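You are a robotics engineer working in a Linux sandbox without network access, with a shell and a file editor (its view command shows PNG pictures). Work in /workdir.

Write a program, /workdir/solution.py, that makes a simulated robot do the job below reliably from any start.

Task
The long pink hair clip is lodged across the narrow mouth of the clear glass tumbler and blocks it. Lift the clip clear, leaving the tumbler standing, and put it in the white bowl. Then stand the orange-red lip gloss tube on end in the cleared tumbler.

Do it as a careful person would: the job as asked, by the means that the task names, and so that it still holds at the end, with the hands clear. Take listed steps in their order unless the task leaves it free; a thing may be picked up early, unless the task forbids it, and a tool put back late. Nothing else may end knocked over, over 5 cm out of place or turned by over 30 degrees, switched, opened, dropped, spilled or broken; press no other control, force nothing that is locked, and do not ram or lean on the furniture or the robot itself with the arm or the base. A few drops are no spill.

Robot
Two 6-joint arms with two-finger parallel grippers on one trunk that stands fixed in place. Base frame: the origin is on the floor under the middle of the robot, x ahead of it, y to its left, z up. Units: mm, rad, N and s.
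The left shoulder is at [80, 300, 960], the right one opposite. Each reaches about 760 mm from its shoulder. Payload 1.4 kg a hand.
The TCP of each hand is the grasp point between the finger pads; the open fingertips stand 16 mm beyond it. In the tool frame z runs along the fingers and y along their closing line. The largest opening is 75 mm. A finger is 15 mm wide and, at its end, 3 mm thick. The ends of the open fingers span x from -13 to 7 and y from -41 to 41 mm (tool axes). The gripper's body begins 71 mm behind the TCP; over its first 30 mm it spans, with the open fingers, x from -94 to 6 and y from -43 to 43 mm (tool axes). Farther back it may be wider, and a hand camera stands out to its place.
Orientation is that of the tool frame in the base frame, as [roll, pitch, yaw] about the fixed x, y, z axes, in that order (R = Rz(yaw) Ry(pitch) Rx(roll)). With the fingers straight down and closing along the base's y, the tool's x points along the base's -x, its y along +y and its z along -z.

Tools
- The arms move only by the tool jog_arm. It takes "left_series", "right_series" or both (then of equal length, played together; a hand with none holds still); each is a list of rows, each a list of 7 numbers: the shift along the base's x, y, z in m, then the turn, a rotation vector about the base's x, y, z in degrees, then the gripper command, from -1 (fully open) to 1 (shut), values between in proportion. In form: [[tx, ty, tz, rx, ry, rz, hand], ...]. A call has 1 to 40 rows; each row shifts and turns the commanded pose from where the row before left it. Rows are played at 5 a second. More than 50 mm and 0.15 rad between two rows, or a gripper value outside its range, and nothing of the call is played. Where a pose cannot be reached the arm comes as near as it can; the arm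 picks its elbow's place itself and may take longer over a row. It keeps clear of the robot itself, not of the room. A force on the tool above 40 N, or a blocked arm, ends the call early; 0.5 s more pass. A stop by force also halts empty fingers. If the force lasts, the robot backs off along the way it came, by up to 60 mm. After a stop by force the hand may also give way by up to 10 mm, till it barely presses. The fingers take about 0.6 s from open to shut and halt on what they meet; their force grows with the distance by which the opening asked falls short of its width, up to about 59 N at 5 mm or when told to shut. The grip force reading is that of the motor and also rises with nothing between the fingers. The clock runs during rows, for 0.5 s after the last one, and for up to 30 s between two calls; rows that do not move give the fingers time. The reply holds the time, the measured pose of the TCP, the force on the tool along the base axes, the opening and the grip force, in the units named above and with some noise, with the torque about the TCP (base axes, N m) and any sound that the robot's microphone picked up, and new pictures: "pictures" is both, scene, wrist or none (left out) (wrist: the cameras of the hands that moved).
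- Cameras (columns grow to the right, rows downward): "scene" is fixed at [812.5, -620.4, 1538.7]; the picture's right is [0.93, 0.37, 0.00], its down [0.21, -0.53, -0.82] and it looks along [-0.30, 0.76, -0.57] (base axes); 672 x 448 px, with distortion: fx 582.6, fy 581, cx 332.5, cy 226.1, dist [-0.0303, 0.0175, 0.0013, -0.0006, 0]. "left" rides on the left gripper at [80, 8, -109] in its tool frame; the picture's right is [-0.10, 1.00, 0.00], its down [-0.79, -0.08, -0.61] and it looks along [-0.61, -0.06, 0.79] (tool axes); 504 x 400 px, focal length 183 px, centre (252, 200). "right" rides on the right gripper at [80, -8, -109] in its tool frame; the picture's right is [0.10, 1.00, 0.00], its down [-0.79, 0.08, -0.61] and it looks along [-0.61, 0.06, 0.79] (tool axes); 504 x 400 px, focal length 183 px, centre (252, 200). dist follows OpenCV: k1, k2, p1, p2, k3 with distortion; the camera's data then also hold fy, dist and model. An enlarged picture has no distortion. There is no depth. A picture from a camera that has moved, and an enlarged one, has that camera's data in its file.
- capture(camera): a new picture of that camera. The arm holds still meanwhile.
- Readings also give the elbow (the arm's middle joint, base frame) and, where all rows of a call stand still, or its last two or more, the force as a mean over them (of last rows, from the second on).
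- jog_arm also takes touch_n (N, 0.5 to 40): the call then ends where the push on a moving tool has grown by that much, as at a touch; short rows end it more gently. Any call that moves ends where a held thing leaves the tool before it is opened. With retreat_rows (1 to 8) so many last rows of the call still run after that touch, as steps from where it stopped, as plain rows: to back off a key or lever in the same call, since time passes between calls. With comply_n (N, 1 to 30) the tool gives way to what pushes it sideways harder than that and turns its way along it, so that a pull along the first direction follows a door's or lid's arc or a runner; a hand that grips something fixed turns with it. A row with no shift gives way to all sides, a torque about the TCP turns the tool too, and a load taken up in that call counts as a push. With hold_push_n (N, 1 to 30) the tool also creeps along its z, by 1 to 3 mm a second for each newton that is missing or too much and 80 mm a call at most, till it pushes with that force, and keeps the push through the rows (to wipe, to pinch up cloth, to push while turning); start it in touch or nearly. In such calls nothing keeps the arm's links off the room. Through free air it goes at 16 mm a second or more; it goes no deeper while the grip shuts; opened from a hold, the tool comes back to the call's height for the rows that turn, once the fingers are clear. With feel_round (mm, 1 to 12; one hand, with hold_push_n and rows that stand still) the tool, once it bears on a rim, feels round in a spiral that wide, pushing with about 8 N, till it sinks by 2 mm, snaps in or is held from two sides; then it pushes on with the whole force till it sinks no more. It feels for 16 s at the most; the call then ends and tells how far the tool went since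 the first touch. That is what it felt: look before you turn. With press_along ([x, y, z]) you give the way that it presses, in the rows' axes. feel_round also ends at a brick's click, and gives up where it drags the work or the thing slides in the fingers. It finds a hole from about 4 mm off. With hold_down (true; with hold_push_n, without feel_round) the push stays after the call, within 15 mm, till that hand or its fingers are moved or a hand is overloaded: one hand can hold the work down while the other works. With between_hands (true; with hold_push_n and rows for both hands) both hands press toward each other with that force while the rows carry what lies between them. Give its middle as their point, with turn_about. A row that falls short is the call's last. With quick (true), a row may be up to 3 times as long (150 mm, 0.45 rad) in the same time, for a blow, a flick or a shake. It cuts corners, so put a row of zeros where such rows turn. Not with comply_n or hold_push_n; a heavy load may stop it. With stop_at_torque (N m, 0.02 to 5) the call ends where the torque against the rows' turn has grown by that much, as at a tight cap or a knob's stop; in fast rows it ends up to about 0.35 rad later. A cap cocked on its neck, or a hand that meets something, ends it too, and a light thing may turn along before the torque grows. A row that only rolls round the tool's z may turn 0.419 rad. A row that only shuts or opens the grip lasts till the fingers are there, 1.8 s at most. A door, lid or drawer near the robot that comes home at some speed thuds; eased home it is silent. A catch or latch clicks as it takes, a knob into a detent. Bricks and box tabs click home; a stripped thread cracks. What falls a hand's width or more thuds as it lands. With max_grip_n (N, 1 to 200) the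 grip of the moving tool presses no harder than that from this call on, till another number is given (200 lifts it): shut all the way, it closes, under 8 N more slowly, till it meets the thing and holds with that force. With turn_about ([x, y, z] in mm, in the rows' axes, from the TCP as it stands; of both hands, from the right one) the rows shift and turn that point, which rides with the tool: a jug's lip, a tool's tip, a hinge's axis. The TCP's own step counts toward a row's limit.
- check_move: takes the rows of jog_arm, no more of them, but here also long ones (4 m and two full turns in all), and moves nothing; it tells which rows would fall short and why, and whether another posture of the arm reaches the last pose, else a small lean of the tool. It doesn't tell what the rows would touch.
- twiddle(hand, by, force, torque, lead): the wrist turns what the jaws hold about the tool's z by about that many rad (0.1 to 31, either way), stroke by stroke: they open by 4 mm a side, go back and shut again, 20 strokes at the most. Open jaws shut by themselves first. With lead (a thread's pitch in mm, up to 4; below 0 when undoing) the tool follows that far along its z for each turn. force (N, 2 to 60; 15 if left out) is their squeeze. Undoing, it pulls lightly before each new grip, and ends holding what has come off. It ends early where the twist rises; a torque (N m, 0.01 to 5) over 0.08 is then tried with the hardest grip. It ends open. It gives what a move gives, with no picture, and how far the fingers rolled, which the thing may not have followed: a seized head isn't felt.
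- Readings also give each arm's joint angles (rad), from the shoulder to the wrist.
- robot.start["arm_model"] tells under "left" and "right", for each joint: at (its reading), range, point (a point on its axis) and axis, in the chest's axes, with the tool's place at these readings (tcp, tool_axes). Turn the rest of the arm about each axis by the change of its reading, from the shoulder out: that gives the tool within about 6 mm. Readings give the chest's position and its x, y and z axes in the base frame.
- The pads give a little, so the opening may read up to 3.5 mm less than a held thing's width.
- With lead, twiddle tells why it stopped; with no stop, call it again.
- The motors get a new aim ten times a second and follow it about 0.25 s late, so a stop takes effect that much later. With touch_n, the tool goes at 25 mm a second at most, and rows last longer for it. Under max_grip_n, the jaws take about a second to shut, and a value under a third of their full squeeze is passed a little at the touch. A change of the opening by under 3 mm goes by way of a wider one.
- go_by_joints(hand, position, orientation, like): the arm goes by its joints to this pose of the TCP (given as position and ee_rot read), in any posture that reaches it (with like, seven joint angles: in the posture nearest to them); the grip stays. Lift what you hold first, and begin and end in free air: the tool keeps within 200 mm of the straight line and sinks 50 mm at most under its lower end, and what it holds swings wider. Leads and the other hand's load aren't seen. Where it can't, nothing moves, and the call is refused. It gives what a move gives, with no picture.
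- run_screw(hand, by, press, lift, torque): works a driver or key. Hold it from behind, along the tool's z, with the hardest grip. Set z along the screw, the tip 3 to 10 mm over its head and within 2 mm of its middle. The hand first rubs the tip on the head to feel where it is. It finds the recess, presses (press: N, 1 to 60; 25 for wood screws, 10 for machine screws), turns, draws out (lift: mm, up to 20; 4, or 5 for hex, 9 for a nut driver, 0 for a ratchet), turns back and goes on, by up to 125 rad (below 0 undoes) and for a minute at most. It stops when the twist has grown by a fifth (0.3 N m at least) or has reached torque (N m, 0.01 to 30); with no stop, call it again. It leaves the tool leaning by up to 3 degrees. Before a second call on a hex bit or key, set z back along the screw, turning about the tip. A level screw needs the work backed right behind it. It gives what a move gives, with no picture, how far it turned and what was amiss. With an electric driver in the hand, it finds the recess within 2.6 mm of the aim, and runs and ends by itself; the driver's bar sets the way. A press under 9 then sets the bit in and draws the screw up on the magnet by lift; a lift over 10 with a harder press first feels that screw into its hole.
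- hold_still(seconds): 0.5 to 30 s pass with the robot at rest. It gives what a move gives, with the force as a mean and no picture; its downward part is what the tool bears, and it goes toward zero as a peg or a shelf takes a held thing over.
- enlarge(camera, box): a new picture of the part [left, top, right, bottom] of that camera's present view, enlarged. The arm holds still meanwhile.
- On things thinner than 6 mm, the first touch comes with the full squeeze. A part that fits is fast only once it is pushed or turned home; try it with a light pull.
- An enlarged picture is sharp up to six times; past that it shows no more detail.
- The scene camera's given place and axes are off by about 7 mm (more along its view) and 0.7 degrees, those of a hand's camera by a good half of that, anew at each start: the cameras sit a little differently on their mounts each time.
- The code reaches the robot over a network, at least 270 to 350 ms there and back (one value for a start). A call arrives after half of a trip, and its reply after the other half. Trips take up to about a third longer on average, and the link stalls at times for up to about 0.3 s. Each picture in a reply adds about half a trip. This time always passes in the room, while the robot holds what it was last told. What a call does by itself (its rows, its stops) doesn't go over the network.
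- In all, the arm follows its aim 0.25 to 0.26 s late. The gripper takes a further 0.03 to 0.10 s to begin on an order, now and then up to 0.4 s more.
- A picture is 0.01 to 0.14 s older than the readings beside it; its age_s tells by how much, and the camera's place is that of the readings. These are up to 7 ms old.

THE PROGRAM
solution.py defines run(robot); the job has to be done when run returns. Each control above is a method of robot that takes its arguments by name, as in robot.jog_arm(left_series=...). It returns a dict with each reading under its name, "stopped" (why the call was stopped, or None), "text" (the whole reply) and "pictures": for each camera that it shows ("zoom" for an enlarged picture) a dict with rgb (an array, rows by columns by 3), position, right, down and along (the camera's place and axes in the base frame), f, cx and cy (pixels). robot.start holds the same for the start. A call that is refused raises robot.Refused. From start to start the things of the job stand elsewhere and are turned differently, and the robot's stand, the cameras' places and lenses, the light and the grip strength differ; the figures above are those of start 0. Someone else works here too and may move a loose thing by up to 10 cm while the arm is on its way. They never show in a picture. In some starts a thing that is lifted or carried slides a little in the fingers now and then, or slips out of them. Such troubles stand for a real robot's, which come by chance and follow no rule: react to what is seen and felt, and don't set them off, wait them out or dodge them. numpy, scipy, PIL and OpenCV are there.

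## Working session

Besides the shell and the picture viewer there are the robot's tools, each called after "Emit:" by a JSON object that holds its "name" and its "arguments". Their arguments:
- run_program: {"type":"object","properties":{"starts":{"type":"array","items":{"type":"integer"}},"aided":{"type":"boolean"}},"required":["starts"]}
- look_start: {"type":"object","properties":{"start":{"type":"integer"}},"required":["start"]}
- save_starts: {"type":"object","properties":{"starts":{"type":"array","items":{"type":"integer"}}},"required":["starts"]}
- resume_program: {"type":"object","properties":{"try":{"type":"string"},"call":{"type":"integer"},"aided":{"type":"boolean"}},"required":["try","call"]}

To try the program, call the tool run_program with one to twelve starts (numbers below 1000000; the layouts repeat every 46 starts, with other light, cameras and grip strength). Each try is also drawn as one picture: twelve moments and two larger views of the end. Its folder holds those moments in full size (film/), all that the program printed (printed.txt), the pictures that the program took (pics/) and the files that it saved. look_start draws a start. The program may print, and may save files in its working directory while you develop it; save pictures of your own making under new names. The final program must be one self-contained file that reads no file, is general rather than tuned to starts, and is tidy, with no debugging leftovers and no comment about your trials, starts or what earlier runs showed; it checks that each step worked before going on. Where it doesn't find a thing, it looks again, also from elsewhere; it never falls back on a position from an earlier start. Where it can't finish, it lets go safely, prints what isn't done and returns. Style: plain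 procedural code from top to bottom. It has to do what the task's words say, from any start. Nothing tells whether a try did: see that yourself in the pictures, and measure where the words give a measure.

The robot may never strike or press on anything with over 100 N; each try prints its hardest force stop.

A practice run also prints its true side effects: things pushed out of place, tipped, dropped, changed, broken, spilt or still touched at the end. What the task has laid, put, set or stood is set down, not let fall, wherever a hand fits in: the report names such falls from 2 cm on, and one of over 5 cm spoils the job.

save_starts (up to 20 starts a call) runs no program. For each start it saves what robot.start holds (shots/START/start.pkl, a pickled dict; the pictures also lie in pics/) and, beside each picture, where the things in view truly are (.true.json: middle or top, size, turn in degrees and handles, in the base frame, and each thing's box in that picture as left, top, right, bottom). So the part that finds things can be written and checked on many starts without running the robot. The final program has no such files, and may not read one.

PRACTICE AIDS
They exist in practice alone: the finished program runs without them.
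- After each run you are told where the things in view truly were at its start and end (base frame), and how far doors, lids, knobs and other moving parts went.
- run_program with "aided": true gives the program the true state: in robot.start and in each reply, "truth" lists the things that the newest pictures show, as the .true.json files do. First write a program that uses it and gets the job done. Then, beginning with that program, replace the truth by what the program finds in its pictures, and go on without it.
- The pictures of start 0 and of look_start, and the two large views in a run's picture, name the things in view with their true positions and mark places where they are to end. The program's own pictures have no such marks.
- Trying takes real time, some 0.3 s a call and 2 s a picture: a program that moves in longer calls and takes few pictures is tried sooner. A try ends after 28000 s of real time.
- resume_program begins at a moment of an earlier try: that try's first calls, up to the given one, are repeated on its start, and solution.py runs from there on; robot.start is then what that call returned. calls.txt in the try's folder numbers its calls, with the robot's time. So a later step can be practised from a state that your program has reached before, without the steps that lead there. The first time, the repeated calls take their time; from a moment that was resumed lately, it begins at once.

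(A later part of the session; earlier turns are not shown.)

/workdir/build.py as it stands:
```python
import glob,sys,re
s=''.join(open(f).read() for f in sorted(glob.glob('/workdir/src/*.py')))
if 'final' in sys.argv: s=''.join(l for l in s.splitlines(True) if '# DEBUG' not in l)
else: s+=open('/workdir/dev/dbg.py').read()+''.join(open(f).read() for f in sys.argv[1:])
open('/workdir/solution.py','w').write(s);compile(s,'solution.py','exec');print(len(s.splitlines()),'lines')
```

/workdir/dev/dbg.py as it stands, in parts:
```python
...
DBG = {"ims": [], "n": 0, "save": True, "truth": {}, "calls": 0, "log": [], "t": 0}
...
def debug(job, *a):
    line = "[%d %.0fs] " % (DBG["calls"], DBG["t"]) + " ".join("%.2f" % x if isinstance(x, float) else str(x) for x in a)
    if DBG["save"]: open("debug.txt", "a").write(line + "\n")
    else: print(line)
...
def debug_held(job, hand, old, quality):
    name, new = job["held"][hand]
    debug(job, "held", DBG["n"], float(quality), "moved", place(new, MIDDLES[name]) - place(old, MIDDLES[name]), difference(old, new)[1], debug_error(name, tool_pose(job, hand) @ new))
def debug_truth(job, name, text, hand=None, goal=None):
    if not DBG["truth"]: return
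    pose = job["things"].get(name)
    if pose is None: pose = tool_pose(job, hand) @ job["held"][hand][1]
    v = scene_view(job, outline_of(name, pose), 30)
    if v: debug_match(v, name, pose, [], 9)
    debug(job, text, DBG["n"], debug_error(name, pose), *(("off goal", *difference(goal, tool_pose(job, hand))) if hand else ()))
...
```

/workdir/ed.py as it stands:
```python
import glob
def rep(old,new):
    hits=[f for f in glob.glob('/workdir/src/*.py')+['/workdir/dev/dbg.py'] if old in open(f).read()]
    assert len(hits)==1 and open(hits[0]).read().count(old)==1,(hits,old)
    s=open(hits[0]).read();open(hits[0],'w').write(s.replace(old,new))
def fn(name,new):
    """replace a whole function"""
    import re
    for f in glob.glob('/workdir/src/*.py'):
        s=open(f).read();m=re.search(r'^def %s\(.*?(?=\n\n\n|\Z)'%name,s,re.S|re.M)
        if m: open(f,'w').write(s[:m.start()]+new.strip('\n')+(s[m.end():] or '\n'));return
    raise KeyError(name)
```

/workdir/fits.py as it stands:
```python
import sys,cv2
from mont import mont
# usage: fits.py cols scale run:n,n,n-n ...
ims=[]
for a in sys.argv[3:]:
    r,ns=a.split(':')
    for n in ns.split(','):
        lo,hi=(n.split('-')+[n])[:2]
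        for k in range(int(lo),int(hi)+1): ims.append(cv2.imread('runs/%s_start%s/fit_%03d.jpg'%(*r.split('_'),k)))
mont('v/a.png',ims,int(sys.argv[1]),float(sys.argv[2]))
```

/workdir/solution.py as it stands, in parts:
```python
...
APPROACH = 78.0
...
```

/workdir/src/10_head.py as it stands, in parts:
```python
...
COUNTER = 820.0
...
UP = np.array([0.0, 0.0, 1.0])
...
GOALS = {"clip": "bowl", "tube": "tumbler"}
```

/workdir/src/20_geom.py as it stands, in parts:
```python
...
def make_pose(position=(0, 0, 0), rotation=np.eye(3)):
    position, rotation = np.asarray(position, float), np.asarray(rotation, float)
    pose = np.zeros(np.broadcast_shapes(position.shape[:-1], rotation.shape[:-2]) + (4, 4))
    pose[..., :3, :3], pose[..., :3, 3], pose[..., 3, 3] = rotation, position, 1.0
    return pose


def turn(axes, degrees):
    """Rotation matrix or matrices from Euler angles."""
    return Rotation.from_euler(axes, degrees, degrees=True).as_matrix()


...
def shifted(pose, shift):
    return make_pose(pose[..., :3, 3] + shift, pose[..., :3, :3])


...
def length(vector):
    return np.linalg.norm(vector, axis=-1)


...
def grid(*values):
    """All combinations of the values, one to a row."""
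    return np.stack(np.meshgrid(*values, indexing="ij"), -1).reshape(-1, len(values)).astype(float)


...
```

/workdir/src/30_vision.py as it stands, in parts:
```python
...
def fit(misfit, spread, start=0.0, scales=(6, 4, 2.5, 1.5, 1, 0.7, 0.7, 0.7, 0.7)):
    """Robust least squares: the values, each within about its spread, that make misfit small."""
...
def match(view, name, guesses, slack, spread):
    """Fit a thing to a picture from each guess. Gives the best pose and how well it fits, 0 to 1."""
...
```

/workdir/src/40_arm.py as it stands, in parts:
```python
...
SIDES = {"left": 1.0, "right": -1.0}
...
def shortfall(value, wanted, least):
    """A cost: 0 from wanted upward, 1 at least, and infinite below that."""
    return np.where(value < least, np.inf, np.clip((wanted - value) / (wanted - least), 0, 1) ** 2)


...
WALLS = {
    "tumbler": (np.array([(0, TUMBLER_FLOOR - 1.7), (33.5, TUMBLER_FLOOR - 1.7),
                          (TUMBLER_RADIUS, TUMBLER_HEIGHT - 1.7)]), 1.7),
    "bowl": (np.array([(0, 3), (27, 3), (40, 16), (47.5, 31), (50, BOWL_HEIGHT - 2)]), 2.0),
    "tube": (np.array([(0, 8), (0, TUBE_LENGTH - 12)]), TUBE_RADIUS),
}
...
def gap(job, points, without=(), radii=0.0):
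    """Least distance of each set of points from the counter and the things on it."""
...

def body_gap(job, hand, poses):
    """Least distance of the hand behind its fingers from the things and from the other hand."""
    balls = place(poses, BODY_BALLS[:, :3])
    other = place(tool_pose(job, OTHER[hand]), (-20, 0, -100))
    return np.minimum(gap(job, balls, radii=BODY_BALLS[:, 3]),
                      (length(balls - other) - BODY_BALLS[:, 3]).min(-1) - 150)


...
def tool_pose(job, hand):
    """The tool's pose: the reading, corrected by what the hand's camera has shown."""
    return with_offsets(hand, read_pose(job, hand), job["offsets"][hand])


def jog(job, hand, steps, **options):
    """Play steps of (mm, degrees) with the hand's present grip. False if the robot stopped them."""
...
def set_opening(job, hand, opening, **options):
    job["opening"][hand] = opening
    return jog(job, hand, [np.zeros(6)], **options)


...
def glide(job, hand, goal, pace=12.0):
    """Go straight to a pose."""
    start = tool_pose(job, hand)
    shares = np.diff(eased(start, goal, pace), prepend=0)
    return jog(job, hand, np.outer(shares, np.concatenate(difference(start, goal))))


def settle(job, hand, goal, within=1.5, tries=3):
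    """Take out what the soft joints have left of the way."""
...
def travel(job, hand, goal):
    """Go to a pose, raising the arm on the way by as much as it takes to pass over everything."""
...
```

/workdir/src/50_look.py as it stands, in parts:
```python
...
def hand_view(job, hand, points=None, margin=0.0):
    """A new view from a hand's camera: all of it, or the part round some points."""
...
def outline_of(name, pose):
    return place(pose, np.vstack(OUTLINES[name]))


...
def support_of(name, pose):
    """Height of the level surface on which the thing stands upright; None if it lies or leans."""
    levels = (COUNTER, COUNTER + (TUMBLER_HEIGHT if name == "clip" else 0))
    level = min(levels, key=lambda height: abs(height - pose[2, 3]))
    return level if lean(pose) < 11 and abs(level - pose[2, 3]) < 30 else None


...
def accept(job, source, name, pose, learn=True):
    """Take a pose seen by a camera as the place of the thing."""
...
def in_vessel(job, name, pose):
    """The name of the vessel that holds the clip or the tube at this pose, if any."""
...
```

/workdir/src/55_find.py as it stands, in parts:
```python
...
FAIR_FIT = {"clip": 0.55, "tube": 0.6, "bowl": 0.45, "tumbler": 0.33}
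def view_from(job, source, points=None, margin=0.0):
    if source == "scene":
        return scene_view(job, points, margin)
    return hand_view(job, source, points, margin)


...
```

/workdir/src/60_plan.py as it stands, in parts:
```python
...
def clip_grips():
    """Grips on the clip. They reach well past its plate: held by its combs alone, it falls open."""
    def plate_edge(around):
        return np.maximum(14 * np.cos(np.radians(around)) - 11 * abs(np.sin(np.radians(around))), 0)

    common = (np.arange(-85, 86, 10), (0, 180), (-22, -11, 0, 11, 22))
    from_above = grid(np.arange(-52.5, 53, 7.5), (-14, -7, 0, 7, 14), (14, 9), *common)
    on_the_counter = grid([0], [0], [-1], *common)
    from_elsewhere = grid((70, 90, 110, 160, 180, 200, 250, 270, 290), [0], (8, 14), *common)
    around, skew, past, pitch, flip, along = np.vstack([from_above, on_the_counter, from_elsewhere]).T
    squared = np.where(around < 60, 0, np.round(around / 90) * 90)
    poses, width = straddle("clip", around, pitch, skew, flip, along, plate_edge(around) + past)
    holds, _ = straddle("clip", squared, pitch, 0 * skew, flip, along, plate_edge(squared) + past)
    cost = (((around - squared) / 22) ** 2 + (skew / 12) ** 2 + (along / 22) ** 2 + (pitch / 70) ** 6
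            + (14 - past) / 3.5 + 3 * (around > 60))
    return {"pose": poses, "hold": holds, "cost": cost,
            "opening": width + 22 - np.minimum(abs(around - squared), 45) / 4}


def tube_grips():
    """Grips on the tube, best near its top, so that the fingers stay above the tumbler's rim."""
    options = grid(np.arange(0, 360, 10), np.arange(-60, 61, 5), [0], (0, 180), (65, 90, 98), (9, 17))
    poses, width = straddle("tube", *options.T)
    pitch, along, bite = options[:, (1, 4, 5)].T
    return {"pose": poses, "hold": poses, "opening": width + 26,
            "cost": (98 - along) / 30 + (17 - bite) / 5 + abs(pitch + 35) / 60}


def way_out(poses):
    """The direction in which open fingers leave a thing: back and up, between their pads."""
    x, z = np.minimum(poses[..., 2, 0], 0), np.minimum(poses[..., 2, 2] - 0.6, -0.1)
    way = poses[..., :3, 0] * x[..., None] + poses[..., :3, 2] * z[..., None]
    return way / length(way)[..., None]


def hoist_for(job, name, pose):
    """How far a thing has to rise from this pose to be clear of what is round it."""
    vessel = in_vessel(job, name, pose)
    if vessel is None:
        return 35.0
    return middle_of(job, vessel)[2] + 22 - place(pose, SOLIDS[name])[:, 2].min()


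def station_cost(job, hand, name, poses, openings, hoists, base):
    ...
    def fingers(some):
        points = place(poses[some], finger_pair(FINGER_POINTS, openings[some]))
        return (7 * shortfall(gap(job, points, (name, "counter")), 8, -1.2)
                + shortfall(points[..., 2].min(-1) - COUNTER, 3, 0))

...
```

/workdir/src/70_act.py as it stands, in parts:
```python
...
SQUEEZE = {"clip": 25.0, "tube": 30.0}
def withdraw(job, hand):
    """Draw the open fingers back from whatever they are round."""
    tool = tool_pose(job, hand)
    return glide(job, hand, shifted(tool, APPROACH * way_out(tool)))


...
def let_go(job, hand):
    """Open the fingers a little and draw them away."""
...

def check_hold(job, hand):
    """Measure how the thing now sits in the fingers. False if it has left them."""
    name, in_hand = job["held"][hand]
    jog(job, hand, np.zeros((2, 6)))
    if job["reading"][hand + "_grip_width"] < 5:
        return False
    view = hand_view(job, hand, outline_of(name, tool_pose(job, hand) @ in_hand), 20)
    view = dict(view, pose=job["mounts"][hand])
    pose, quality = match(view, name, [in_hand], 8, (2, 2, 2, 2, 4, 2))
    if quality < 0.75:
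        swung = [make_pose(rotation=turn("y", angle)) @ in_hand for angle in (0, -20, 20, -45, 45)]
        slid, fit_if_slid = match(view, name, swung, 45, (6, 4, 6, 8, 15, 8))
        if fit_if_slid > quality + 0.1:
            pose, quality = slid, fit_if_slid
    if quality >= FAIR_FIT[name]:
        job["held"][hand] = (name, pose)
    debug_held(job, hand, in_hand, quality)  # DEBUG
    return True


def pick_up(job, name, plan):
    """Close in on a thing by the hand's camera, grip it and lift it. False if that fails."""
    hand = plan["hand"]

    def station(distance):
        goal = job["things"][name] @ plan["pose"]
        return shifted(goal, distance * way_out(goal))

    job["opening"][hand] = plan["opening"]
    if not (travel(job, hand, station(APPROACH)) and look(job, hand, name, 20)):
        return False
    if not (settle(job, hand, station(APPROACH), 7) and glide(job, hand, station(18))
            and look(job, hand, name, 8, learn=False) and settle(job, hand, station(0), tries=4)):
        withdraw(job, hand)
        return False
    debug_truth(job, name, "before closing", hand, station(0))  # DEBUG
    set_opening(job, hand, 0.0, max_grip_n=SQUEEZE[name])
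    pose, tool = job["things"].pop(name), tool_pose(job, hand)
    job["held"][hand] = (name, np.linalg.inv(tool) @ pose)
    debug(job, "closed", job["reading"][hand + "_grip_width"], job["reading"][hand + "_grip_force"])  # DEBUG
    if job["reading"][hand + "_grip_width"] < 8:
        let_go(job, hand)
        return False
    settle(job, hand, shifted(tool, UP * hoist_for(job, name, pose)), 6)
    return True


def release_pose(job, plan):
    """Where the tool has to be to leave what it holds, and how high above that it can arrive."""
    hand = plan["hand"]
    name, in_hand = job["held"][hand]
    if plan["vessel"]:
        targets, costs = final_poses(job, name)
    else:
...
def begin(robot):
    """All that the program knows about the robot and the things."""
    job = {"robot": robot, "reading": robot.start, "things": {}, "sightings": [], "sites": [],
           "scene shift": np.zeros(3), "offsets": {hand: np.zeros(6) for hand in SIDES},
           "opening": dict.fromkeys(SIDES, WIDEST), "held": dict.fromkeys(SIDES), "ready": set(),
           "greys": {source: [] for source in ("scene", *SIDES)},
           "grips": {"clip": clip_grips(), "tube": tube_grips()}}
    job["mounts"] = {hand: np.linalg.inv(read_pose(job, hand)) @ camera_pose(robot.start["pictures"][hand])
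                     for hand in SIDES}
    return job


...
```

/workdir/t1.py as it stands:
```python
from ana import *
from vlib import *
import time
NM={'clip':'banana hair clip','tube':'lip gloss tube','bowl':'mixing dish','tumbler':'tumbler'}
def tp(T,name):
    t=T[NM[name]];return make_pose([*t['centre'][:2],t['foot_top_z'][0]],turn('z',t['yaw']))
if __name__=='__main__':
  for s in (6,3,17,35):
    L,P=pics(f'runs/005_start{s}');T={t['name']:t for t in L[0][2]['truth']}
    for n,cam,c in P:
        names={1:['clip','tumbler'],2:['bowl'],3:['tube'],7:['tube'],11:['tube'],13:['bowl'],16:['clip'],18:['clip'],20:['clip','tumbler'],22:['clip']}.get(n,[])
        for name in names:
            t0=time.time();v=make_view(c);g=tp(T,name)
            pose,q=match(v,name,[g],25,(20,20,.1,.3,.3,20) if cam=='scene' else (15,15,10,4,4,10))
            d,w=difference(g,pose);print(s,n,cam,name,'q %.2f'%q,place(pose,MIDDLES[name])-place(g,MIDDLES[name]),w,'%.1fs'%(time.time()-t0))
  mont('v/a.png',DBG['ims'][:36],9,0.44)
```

```bash
cd /workdir && python3 fits.py 4 0.75 008_15:3,7,9,10,11,13,16,22 && cat mont.py; cat tab.py; python3 tab.py | head -50
```

```text
import sys,cv2,numpy as np
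def mont(out,ims,cols,scale=1.0,labels=None):
    H=max(i.shape[0] for i in ims);W=max(i.shape[1] for i in ims)
    rows=(len(ims)+cols-1)//cols
    M=np.zeros((rows*H,cols*W,3),np.uint8)
    for k,i in enumerate(ims):
        r,c=divmod(k,cols);M[r*H:r*H+i.shape[0],c*W:c*W+i.shape[1]]=i
        if labels: cv2.putText(M,labels[k],(c*W+4,r*H+int(16/scale)),0,0.5/scale,(0,255,255),max(1,int(round(1/scale))))
    if scale!=1: M=cv2.resize(M,None,fx=scale,fy=scale,interpolation=cv2.INTER_AREA if scale<1 else cv2.INTER_CUBIC)
    cv2.imwrite(out,M)
if __name__=='__main__':
    out,cols,scale=sys.argv[1],int(sys.argv[2]),float(sys.argv[3])
    mont(out,[cv2.imread(f) for f in sys.argv[4:]],cols,scale,[f.split('/')[-3][-8:]+' '+f.split('/')[-1][:-4] if f.count('/')>=2 else f for f in sys.argv[4:]])
import json,glob,pickle,numpy as np,os
for i in sorted(int(x) for x in os.listdir('shots')):
    T={}
    for c in ['left','right','scene']:
        for t in json.load(open(f'shots/{i}/pics/000_{c}.true.json'))['things']: T[t['name']]=t
    s=json.load(open(f'shots/{i}/pics/000_scene.json'))
    f=lambda n: (' '.join('%4d'%v for v in T[n]['centre'])+' '+'x'.join('%d'%v for v in T[n]['size'])+' y%4d t%d'%(T[n]['yaw'],T[n]['tilt'])) if n in T else 'None'
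    print('%2d'%i,'|',f('banana hair clip'),'|',f('tumbler'),'|',f('mixing dish'),'|',f('lip gloss tube cap'),'|',[int(v) for v in s['position']],int(s['f']), T.get('end vanity drawer',{}).get('handles'))
 0 |  720  285  922 22x92x19 y -56 t0 |  716  282  866 80x78x92 y -56 t0 |  586  -12  843 104x101x46 y-167 t0 |  690  -70  890 28x28x96 y-180 t0 | [812, -620, 1538] 582 [[453.0, 342.0, 702.0]]
 1 |  631  295  922 22x92x19 y  48 t0 |  635  292  866 80x78x92 y  48 t0 |  735   55  843 104x101x46 y-166 t0 |  690 -120  890 28x28x96 y-180 t0 | [274, -516, 1617] 382 [[453.0, 292.0, 702.0]]
 2 |  577  303  922 22x92x19 y 107 t0 |  582  304  866 80x78x92 y 107 t0 |  529   94  843 104x101x46 y  -4 t0 |  690  -70  890 28x28x96 y-180 t0 | [639, -603, 1551] 541 [[453.0, 342.0, 702.0]]
 3 |  546  222  922 22x92x19 y-115 t0 |  541  224  866 80x78x92 y-115 t0 |  692  150  843 104x101x46 y  -9 t0 |  690  -70  890 28x28x96 y-180 t0 | [787, -444, 1653] 554 [[453.0, 342.0, 702.0]]
 4 |  611  337  922 22x92x19 y-142 t0 |  608  341  866 80x78x92 y-142 t0 |  758   95  843 104x101x46 y-170 t0 |  690  -70  890 28x28x96 y-180 t0 | [923, -503, 1628] 563 [[453.0, 342.0, 702.0]]
 5 |  508  155  922 22x92x19 y  76 t0 |  513  154  866 80x78x92 y  76 t0 |  600   11  843 104x101x46 y -14 t0 |  690 -120  890 28x28x96 y-180 t0 | [834, -456, 1581] 499 [[453.0, 292.0, 702.0]]
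 6 |  509  270  922 22x92x19 y 162 t0 |  511  275  866 80x78x92 y 162 t0 |  559  151  843 104x101x46 y-166 t0 |  690  -70  890 28x28x96 y-180 t0 | [756, -576, 1537] 534 None
 7 |  590  325  922 22x92x19 y -43 t0 |  587  321  866 80x78x92 y -43 t0 |  620  132  843 104x101x46 y 118 t0 |  690  -70  890 28x28x96 y-180 t0 | [864, -559, 1523] 539 [[453.0, 342.0, 702.0]]
 8 |  531  259  922 22x92x19 y -42 t0 |  528  255  866 80x78x92 y -42 t0 |  709   67  843 104x101x46 y-165 t0 |  690  -70  890 28x28x96 y-180 t0 | [666, -676, 1464] 582 [[453.0, 342.0, 702.0]]
 9 |  661  200  922 22x92x19 y   7 t0 |  662  195  866 80x78x92 y   7 t0 |  677   74  843 104x101x46 y -79 t0 |  690  -70  890 28x28x96 y-180 t0 | [208, 491, 1592] 431 [[453.0, 342.0, 702.0]]
10 |  698  105  922 22x92x19 y  23 t0 |  700  100  866 80x78x92 y  23 t0 |  558 -100  843 104x101x46 y  63 t0 |  690 -170  890 28x28x96 y-180 t0 | [872, -613, 1441] 546 [[453.0, 242.0, 702.0]]
11 |  610  226  922 22x92x19 y 166 t0 |  611  231  866 80x78x92 y 166 t0 |  698   42  843 104x101x46 y -79 t0 |  690 -120  890 28x28x96 y-180 t0 | [391, -451, 1701] 582 [[453.0, 292.0, 702.0]]
12 |  603  158  922 22x92x19 y  23 t0 |  605  153  866 80x78x92 y  23 t0 |  535  -35  843 104x101x46 y  12 t0 |  690 -120  890 28x28x96 y-180 t0 | [192, 379, 1672] 582 [[453.0, 292.0, 702.0]]
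13 |  711  210  922 22x92x19 y -11 t0 |  710  205  866 80x78x92 y -11 t0 |  732   76  843 104x101x46 y  30 t0 |  740 -120  890 28x28x96 y-180 t0 | [327, 620, 1534] 419 [[503.0, 292.0, 702.0]]
14 |  564  292  922 22x92x19 y-154 t0 |  562  296  866 80x78x92 y-154 t0 |  583  142  843 104x101x46 y  45 t0 |  690 -120  890 28x28x96 y-180 t0 | [582, -548, 1627] 506 [[453.0, 292.0, 702.0]]
15 |  600  301  922 22x92x19 y 152 t0 |  602  305  866 80x78x92 y 152 t0 |  783  192  843 104x101x46 y  24 t0 |  740  -20  890 28x28x96 y-180 t0 | [359, -683, 1459] 418 [[503.0, 392.0, 702.0]]
16 |  775  112  922 22x92x19 y-173 t0 |  774  117  866 80x78x92 y-173 t0 |  702  -17  843 104x101x46 y -81 t0 |  740 -120  890 28x28x96 y-180 t0 | [121, 511, 2001] 582 [[503.0, 292.0, 702.0]]
17 |  515  206  922 22x92x19 y-121 t0 |  511  209  866 80x78x92 y-121 t0 |  732  204  843 104x101x46 y -16 t0 |  690  -20  890 28x28x96 y-180 t0 | [283, -605, 1598] 439 [[453.0, 392.0, 702.0]]
18 |  625  250  922 22x92x19 y 156 t0 |  627  255  866 80x78x92 y 156 t0 |  706   61  843 104x101x46 y -33 t0 |  690  -70  890 28x28x96 y-180 t0 | [935, -506, 1592] 582 [[453.0, 342.0, 702.0]]
19 |  566  180  922 22x92x19 y  96 t0 |  571  181  866 80x78x92 y  96 t0 |  722   85  843 104x101x46 y 142 t0 |  740  -70  890 28x28x96 y-180 t0 | [702, -647, 1522] 582 [[503.0, 342.0, 702.0]]
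20 |  525  247  922 22x92x19 y -47 t0 |  521  244  866 80x78x92 y -47 t0 |  687  241  843 104x101x46 y -27 t0 |  690  -20  890 28x28x96 y-180 t0 | [760, -636, 1575] 582 [[453.0, 392.0, 702.0]]
21 |  526  270  922 22x92x19 y  77 t0 |  531  269  866 80x78x92 y  77 t0 |  616  110  843 104x101x46 y  42 t0 |  690  -70  890 28x28x96 y-180 t0 | [840, -895, 1663] 582 [[453.0, 342.0, 702.0]]
22 |  582  246  922 22x92x19 y -84 t0 |  577  246  866 80x78x92 y -84 t0 |  530   45  843 104x101x46 y -83 t0 |  690  -70  890 28x28x96 y-180 t0 | [789, -542, 1540] 539 [[453.0, 342.0, 702.0]]
23 |  625  336  922 22x92x19 y-115 t0 |  620  338  866 80x78x92 y-115 t0 |  516  155  843 104x101x46 y 107 t0 |  690  -70  890 28x28x96 y-180 t0 | [300, -549, 1623] 383 [[453.0, 342.0, 702.0]]
24 |  717  229  922 22x92x19 y-162 t0 |  715  234  866 80x78x92 y-162 t0 |  569   26  843 104x101x46 y 158 t0 |  690 -120  890 28x28x96 y-180 t0 | [700, 489, 1688] 455 [[453.0, 292.0, 702.0]]
25 |  579  324  922 22x92x19 y-101 t0 |  574  325  866 80x78x92 y-101 t0 |  568   92  843 104x101x46 y  87 t0 |  740  -20  890 28x28x96 y-180 t0 | [874, -512, 1581] 549 [[503.0, 392.0, 702.0]]
26 |  662  281  922 22x92x19 y  36 t0 |  665  277  866 80x78x92 y  36 t0 |  647   82  843 104x101x46 y 165 t0 |  690  -70  890 28x28x96 y-180 t0 | [189, -533, 1546] 391 [[453.0, 342.0, 702.0]]
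27 |  771  269  922 22x92x19 y 128 t0 |  775  272  866 80x78x92 y 128 t0 |  592   -7  843 104x101x46 y  42 t0 |  740  -70  890 28x28x96 y-180 t0 | [466, 521, 1725] 578 [[503.0, 342.0, 702.0]]
28 |  508   96  922 22x92x19 y  99 t0 |  513   97  866 80x78x92 y  99 t0 |  654   70  843 104x101x46 y -90 t0 |  690  -70  890 28x28x96 y-180 t0 | [916, -782, 1750] 582 [[453.0, 342.0, 702.0]]
29 |  658  309  922 22x92x19 y-164 t0 |  657  314  866 80x78x92 y-164 t0 |  590   17  843 104x101x46 y -65 t0 |  740  -70  890 28x28x96 y-180 t0 | [196, 656, 1992] 582 [[503.0, 342.0, 702.0]]
30 |  668  276  922 22x92x19 y 111 t0 |  673  278  866 80x78x92 y 111 t0 |  682   61  843 104x101x46 y -30 t0 |  740 -120  890 28x28x96 y-180 t0 | [946, -802, 1819] 582 [[503.0, 292.0, 702.0]]
31 |  508  295  922 22x92x19 y -75 t0 |  503  294  866 80x78x92 y -75 t0 |  558   96  843 104x101x46 y 146 t0 |  690  -70  890 28x28x96 y-180 t0 | [786, -460, 1615] 500 [[453.0, 342.0, 702.0]]
32 |  739  134  922 22x92x19 y 147 t0 |  742  138  866 80x78x92 y 147 t0 |  572   80  843 104x101x46 y-100 t0 |  740  -70  890 28x28x96 y-180 t0 | [199, -435, 1632] 397 [[503.0, 342.0, 702.0]]
33 |  658  247  922 22x92x19 y 170 t0 |  659  252  866 80x78x92 y 170 t0 |  586   91  843 104x101x46 y 127 t0 |  740 -120  890 28x28x96 y-180 t0 | [956, -429, 1602] 515 [[503.0, 292.0, 702.0]]
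34 |  584  392  922 22x92x19 y  89 t0 |  589  392  866 80x78x92 y  89 t0 |  529  113  843 104x101x46 y-157 t0 | None | [815, -489, 1677] 561 None
35 |  651  212  922 22x92x19 y  63 t0 |  655  210  866 80x78x92 y  63 t0 |  550   46  843 104x101x46 y-108 t0 |  690  -70  890 28x28x96 y-180 t0 | [349, 433, 1695] 442 [[453.0, 342.0, 702.0]]
36 |  683  289  922 22x92x19 y -26 t0 |  681  285  866 80x78x92 y -26 t0 |  638  145  843 104x101x46 y-134 t0 |  690  -20  890 28x28x96 y-180 t0 | [874, -510, 1614] 582 [[453.0, 392.0, 702.0]]
37 |  538  288  922 22x92x19 y 153 t0 |  540  292  866 80x78x92 y 153 t0 |  638  119  843 104x101x46 y-158 t0 |  690  -70  890 28x28x96 y-180 t0 | [443, -585, 1584] 580 [[453.0, 342.0, 702.0]]
38 |  529  259  922 22x92x19 y 167 t0 |  530  264  866 80x78x92 y 167 t0 |  738   90  843 104x101x46 y   2 t0 |  690  -70  890 28x28x96 y-180 t0 | [703, -491, 1668] 551 [[453.0, 342.0, 702.0]]
39 |  568  203  922 22x92x19 y 148 t0 |  571  207  866 80x78x92 y 148 t0 |  655   32  843 104x101x46 y  -9 t0 |  690 -120  890 28x28x96 y-180 t0 | [234, -755, 1863] 582 [[453.0, 292.0, 702.0]]
```

View /workdir/v/a.png

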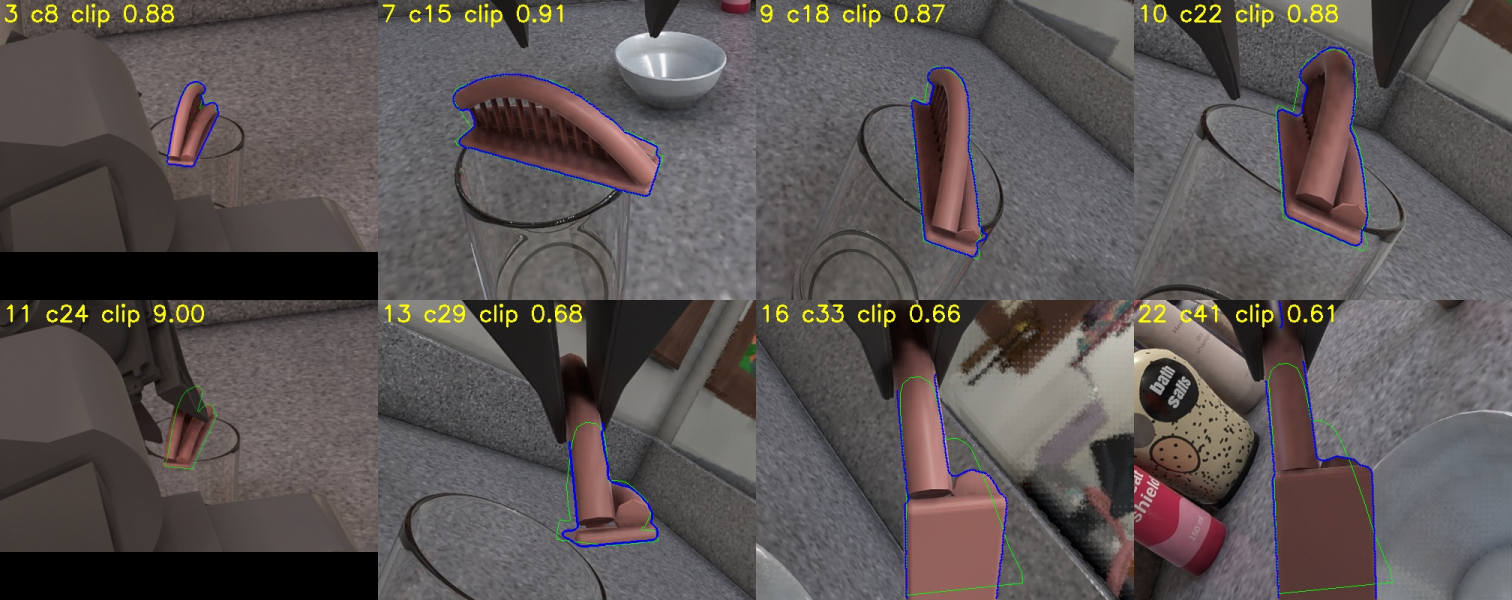

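```bash
cd /workdir && cat > /tmp/e.py <<'EOF'
from ed import *
rep('''def body_gap(job, hand, poses):''','''def through_a_wall(job, points):
    """Whether each set of points reaches, below a vessel's rim, to both sides of its wall."""
    through = False
    for name in GOALS.values():
        (radii, heights), local = WALLS[name][0][1:].T, points - job["things"][name][:3, 3]
        below = local[..., 2] < heights[-1]
        inside = length(local[..., :2]) < np.interp(local[..., 2], heights, radii)
        through = through | (below & inside).any(-1) & (below & ~inside).any(-1)
    return through


def body_gap(job, hand, poses):''')
rep('''        return (7 * shortfall(gap(job, points, (name, "counter")), 8, -1.2)
                + shortfall(points[..., 2].min(-1) - COUNTER, 3, 0))''','''        barred = through_a_wall(job, np.stack(np.split(points, 2, -2))).any(0)
        return (7 * shortfall(gap(job, points, (name, "counter")), 8, -1.2)
                + shortfall(points[..., 2].min(-1) - COUNTER, 3, 0) + np.where(barred, np.inf, 0))''')
EOF
python3 /tmp/e.py 2>&1 || PYTHONPATH=/workdir python3 /tmp/e.py; cat vlib.py ana.py | head -40; python3 build.py; (python3 t6.py clip $(seq 0 19) > /tmp/a.txt & python3 t6.py clip $(seq 20 39) > /tmp/b.txt; wait; cat /tmp/a.txt /tmp/b.txt)
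```

```text
import glob
exec(''.join(open(f).read() for f in sorted(glob.glob('/workdir/src/*.py')))+open('/workdir/dev/dbg.py').read())
DBG['save']=False
np.set_printoptions(suppress=True,linewidth=200,precision=2)
import numpy as np,cv2,json,pickle
from scipy.spatial.transform import Rotation as Rot
from mont import mont
def load(run,name):
    c=json.load(open(f'{run}/pics/{name}.json'));c={k:(np.array(v) if isinstance(v,list) else v) for k,v in c.items()}
    c['rgb']=cv2.imread(f'{run}/pics/{name}.png')[...,::-1].copy();return c
def log(run): return {n:(name,k,r) for n,name,k,r in pickle.load(open(f'{run}/log.pkl','rb'))}
def pose_at(L,n,h):
    while h+'_position' not in L[n][2]: n-=1
    r=L[n][2];return np.array(r[h+'_position']),Rot.from_euler('xyz',r[h+'_ee_rot']).as_matrix()
def proj(c,P):
    d=np.array(P,float)-c['position'];z=d@c['along']
    return np.stack([c['cx']+c['f']*(d@c['right'])/z,c['cy']+c['f']*(d@c['down'])/z],-1)
import glob,os
def pics(run):
    """call number -> picture, by order"""
    L=log(run);fs=sorted(os.path.basename(f)[:-4] for f in glob.glob(f'{run}/pics/*.png') if not os.path.basename(f).startswith('000'))
    ns=[n for n in sorted(L) if L[n][0] in('capture','enlarge')]
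    return L,[(n,L[n][1]['camera'],load(run,f)) for n,f in zip(ns,fs)]
1503 lines
[30420, 10800] 0.8975505828857422
0 left 6.1 w44 [  0. -11.  14.] skew 0 tilt  65 side   0 bend  42 | tilt  43 side   0 bend  51 [  0. -22.] h43 1s
1 left 10.2 w44 [-0. 11. 12.] skew -0 tilt  75 side   0 bend  84 | tilt  63 side   0 bend  37 [ 0. 12.] h58 1s
2 left 1.5 w44 [ 0. -0.  3.] skew -0 tilt  25 side   0 bend  44 | tilt  47 side   0 bend  81 [  0. -22.] h43 2s
3 left 2.7 w44 [-0.  0.  3.] skew 0 tilt  25 side   0 bend  56 | tilt  56 side   0 bend  39 [ 0. 31.] h49 1s
4 left 10.9 w44 [  0. -11.  12.] skew 0 tilt  75 side   0 bend  73 | tilt  63 side   0 bend  30 [  0. -12.] h58 1s
5 left 1.3 w44 [ 0. -0.  3.] skew -0 tilt  25 side   0 bend  66 | tilt  47 side   0 bend  50 [  0. -22.] h43 1s
6 left 1.4 w42 [ 0. -0.  4.] skew -0 tilt  17 side  -7 bend  63 | tilt  37 side   0 bend  70 [  0. -22.] h43 2s
7 left 2.2 w44 [1. 0. 5.] skew 0 tilt  26 side  -7 bend  40 | tilt  47 side   0 bend  57 [ 0. 22.] h43 1s
8 left 5.1 w44 [  0. -11.   7.] skew 0 tilt  45 side   0 bend  75 | tilt  57 side   0 bend  33 [ 0. 12.] h51 1s
9 left 5.2 w49 [ 0. -0. 16.] skew -0 tilt  38 side  30 bend  37 | tilt  56 side   0 bend  43 [  0. -31.] h42 1s
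10 left 7.7 w44 [-0. 11. 12.] skew -0 tilt  75 side   0 bend  28 | tilt  44 side   0 bend  45 [ 0. 31.] h42 1s
11 left 6.7 w40 [ 3. -0. 12.] skew -0 tilt  41 side -22 bend  46 | tilt  59 side  14 bend  30 [ 14. -22.] h53 1s
12 left 3.0 w46 [2. 0. 7.] skew -0 tilt  29 side  15 bend  34 | tilt  47 side   0 bend  63 [  0. -22.] h43 1s
13 left 15.8 w50 [-3. -0. 20.] skew 0 tilt  50 side -45 bend  41 | tilt  63 side  25 bend  24 [-25.  31.] h57 1s
14 left 1.7 w42 [ 0. -0.  4.] skew 0 tilt  26 side   8 bend  49 | tilt  47 side   0 bend  77 [ 0. 22.] h43 1s
15 left 11.3 w44 [-0. 11. 12.] skew -0 tilt  75 side   0 bend  65 | tilt  63 side   0 bend  24 [ 0. 12.] h58 1s
16 none h106 0s
17 left 4.1 w42 [ 0. -0.  4.] skew 0 tilt  36 side   8 bend  85 | tilt  57 side   0 bend  28 [ 0. 22.] h50 1s
18 left 6.6 w41 [ 1. -0. 10.] skew -0 tilt  47 side -15 bend  39 | tilt  57 side   0 bend  23 [  0. -12.] h51 1s
19 left 7.5 w42 [  1. -11.   9.] skew -0 tilt  26 side  -7 bend  41 | tilt  63 side -25 bend  28 [-25. -31.] h57 1s
[30420, 10800] 0.8945927619934082
20 left 2.7 w44 [-0.  0.  3.] skew 0 tilt  25 side   0 bend  57 | tilt  56 side   0 bend  42 [ 0. 31.] h49 1s
21 left 1.3 w44 [ 0. -0.  3.] skew -0 tilt  25 side   0 bend  67 | tilt  47 side   0 bend  54 [  0. -22.] h43 2s
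22 left 2.0 w44 [1. 0. 5.] skew 0 tilt  26 side  -7 bend  44 | tilt  47 side   0 bend  71 [ 0. 22.] h43 2s
23 left 1.6 w42 [ 0. -0.  4.] skew 0 tilt  36 side   8 bend  45 | tilt  13 side   0 bend  55 [  0. -22.] h43 2s
24 left 7.2 w42 [ 4. -0. 15.] skew 0 tilt  49 side  38 bend  35 | tilt  57 side   0 bend  71 [ 0. 22.] h43 1s
25 left 1.8 w44 [-0.  0.  3.] skew 0 tilt  25 side   0 bend  43 | tilt  47 side   0 bend  69 [ 0. 22.] h43 2s
26 left 4.2 w49 [ 3. -0. 11.] skew -0 tilt  38 side  30 bend  41 | tilt  47 side   0 bend  43 [  0. -22.] h43 1s
27 left 12.4 w52 [ 0. 11.  5.] skew -14 tilt  67 side  -7 bend  28 | tilt  34 side   0 bend  36 [ 0. 31.] h49 1s
28 left 2.3 w44 [ 0. -0.  3.] skew -0 tilt  25 side   0 bend  52 | tilt  56 side   0 bend  43 [  0. -31.] h49 1s
29 left 4.2 w41 [ 1. -0.  9.] skew 0 tilt  38 side  30 bend  45 | tilt  47 side   0 bend  55 [ 0. 22.] h43 1s
30 left 4.6 w42 [ 1. -0.  8.] skew -0 tilt  45 side  -7 bend  45 | tilt  57 side   0 bend  40 [  0. -12.] h51 1s
31 left 1.5 w44 [ -0. -11.   3.] skew 0 tilt  15 side   0 bend  61 | tilt  37 side   0 bend  68 [ 0. 22.] h43 2s
32 left 11.3 w45 [ 6. -0. 19.] skew -0 tilt  54 side -53 bend  29 | tilt  46 side   0 bend  54 [  0. -31.] h42 1s
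33 left 3.7 w41 [ 1. -0.  9.] skew -0 tilt  33 side -30 bend  38 | tilt  37 side   0 bend  49 [  0. -22.] h43 1s
34 left 1.8 w44 [ 0. -0.  3.] skew -0 tilt  35 side   0 bend  59 | tilt  13 side   0 bend  42 [ 0. 22.] h43 2s
35 left 3.3 w44 [0. 0. 8.] skew -0 tilt  45 side   8 bend  51 | tilt  23 side   0 bend  39 [ 0. 22.] h43 1s
36 left 5.0 w49 [ 3. -0. 11.] skew 0 tilt  45 side -30 bend  39 | tilt  47 side   0 bend  44 [ 0. 12.] h51 1s
37 left 1.4 w42 [ 0. -0.  4.] skew -0 tilt  26 side  -7 bend  60 | tilt  47 side   0 bend  46 [  0. -22.] h43 1s
38 left 10.0 w41 [ 1. -0. 10.] skew -0 tilt  47 side -15 bend  67 | tilt  63 side -29 bend  21 [-29. -12.] h61 2s
39 left 3.0 w41 [ 0. -0.  6.] skew -0 tilt  29 side -15 bend  55 | tilt  56 side   0 bend  45 [  0. -31.] h49 1s
```

```bash
cd /workdir && cat > /tmp/e.py <<'EOF'
from ed import *
fn('check_hold','''
def check_hold(job, hand):
    """Measure how the thing now sits in the fingers. False if it has left them."""
    name, in_hand = job["held"][hand]
    jog(job, hand, np.zeros((2, 6)))
    if job["reading"][hand + "_grip_width"] < 4:
        return False
    view = hand_view(job, hand, outline_of(name, tool_pose(job, hand) @ in_hand), 20)
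    view = dict(view, pose=job["mounts"][hand])
    pose, quality = match(view, name, [in_hand], 12, (2, 1, 2, 2, 4, 2))
    swung = [make_pose(rotation=turn("y", angle)) @ in_hand for angle in (0, -20, 20, -45, 45)]
    slid, fit_if_slid = match(view, name, swung, 45, (10, 2, 10, 4, 15, 4))
    if fit_if_slid > quality + 0.08:
        pose, quality = slid, fit_if_slid
    if quality >= 0.4:
        job["held"][hand] = (name, pose)
    debug_held(job, hand, in_hand, quality)  # DEBUG
    return True
''')
fn('pick_up','''
def pick_up(job, name, plan):
    """Close in on a thing by the hand's camera, grip it and lift it. False if that fails."""
    hand = plan["hand"]

    def station(distance):
        goal = job["things"][name] @ plan["pose"]
        return shifted(goal, distance * way_out(goal))

    job["opening"][hand] = plan["opening"]
    if not (travel(job, hand, station(APPROACH)) and look(job, hand, name, 20)):
        return False
    if not (settle(job, hand, station(APPROACH), 7) and glide(job, hand, station(18))
            and fit_of(job, hand, name, 8, learn=False) > 0.35
            and settle(job, hand, station(-job["deeper"]), tries=4)):
        withdraw(job, hand)
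        return False
    debug_truth(job, name, "before closing", hand, station(0))  # DEBUG
    set_opening(job, hand, 0.0, max_grip_n=SQUEEZE[name])
    pose, tool, width = job["things"].pop(name), tool_pose(job, hand), job["reading"][hand + "_grip_width"]
    job["held"][hand] = (name, np.linalg.inv(tool) @ pose)
    debug(job, "closed", width, job["reading"][hand + "_grip_force"])  # DEBUG
    if width < plan["least width"]:
        print(f"The fingers have no proper hold on the {name}.")
        job["deeper"] = min(job["deeper"] + 3, 6)
        let_go(job, hand)
        return False
    if name == "clip" and width < 23.5:
        job["held"][hand] = (name, np.linalg.inv(plan["hold"]))
    job["deeper"] = 0
    settle(job, hand, shifted(tool, UP * hoist_for(job, name, pose)), 6)
    return True
''')
fn('look','''
def fit_of(job, source, name, slack, learn=True):
    """Look for a thing within slack mm of where it is thought to be, and take over a fair fit."""
    pose = job["things"][name]
    level = support_of(name, pose) if not in_vessel(job, name, pose) else None
    wide = max(3.0, slack / 2)
    if source != "scene":
        spread = (wide, wide, min(wide, 12), *((4, 4, 10) if learn or level is None else (2, 2, 3)))
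    elif level is None:
        spread = (wide, wide, 1, 4, 4, 10)
    else:
        pose, spread = shifted(pose, UP * (level - pose[2, 3])), (wide, wide, 0.1, 0.3, 0.3, 20)
    view = view_from(job, source, outline_of(name, pose), slack + 8)
    if view is None:
        return 0.0
    pose, quality = match(view, name, [pose], slack, spread)
    if quality >= FAIR_FIT[name]:
        accept(job, source, name, pose, learn)
    return quality


def look(job, source, name, slack, learn=True):
    """Whether a camera shows the thing within slack mm of where it was thought to be."""
    return fit_of(job, source, name, slack, learn) >= FAIR_FIT[name]
''')
rep('''    return {"pose": poses, "hold": holds, "cost": cost,
''','''    return {"pose": poses, "hold": holds, "cost": cost, "least width": np.where(past > 0, 19, 14),
''')
rep('''    return {"pose": poses, "hold": poses, "opening": width + 26,
''','''    return {"pose": poses, "hold": poses, "opening": width + 26, "least width": width - 8,
''')
rep('''"greys": {source: [] for source in ("scene", *SIDES)},''','''"greys": {source: [] for source in ("scene", *SIDES)}, "deeper": 0,''')
rep('''grid(np.arange(-52.5, 53, 7.5), (-14, -7, 0, 7, 14), (14, 9), *common)''','''grid(np.arange(-52.5, 53, 7.5), np.arange(-21, 22, 7), (14, 9), *common)''')
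rep('''    debug(job, "held", DBG["n"], float(quality), "moved",''','''    debug(job, "held", DBG["n"], float(quality), "w", job["reading"][hand + "_grip_width"], "moved",''')
EOF
PYTHONPATH=/workdir python3 /tmp/e.py; python3 build.py; python3 t6.py clip 13 16 27 32
```

```text
1513 lines
[41220, 10800] 0.8681893348693848
13 left 15.8 w50 [-3. -0. 20.] skew 0 tilt  50 side -45 bend  41 | tilt  63 side  25 bend  24 [-25.  31.] h57 1s
16 none h106 0s
27 left 12.4 w52 [ 0. 11.  5.] skew -14 tilt  67 side  -7 bend  28 | tilt  34 side   0 bend  36 [ 0. 31.] h49 1s
32 left 11.3 w45 [ 6. -0. 19.] skew -0 tilt  54 side -53 bend  29 | tilt  46 side   0 bend  54 [  0. -31.] h42 1s
```

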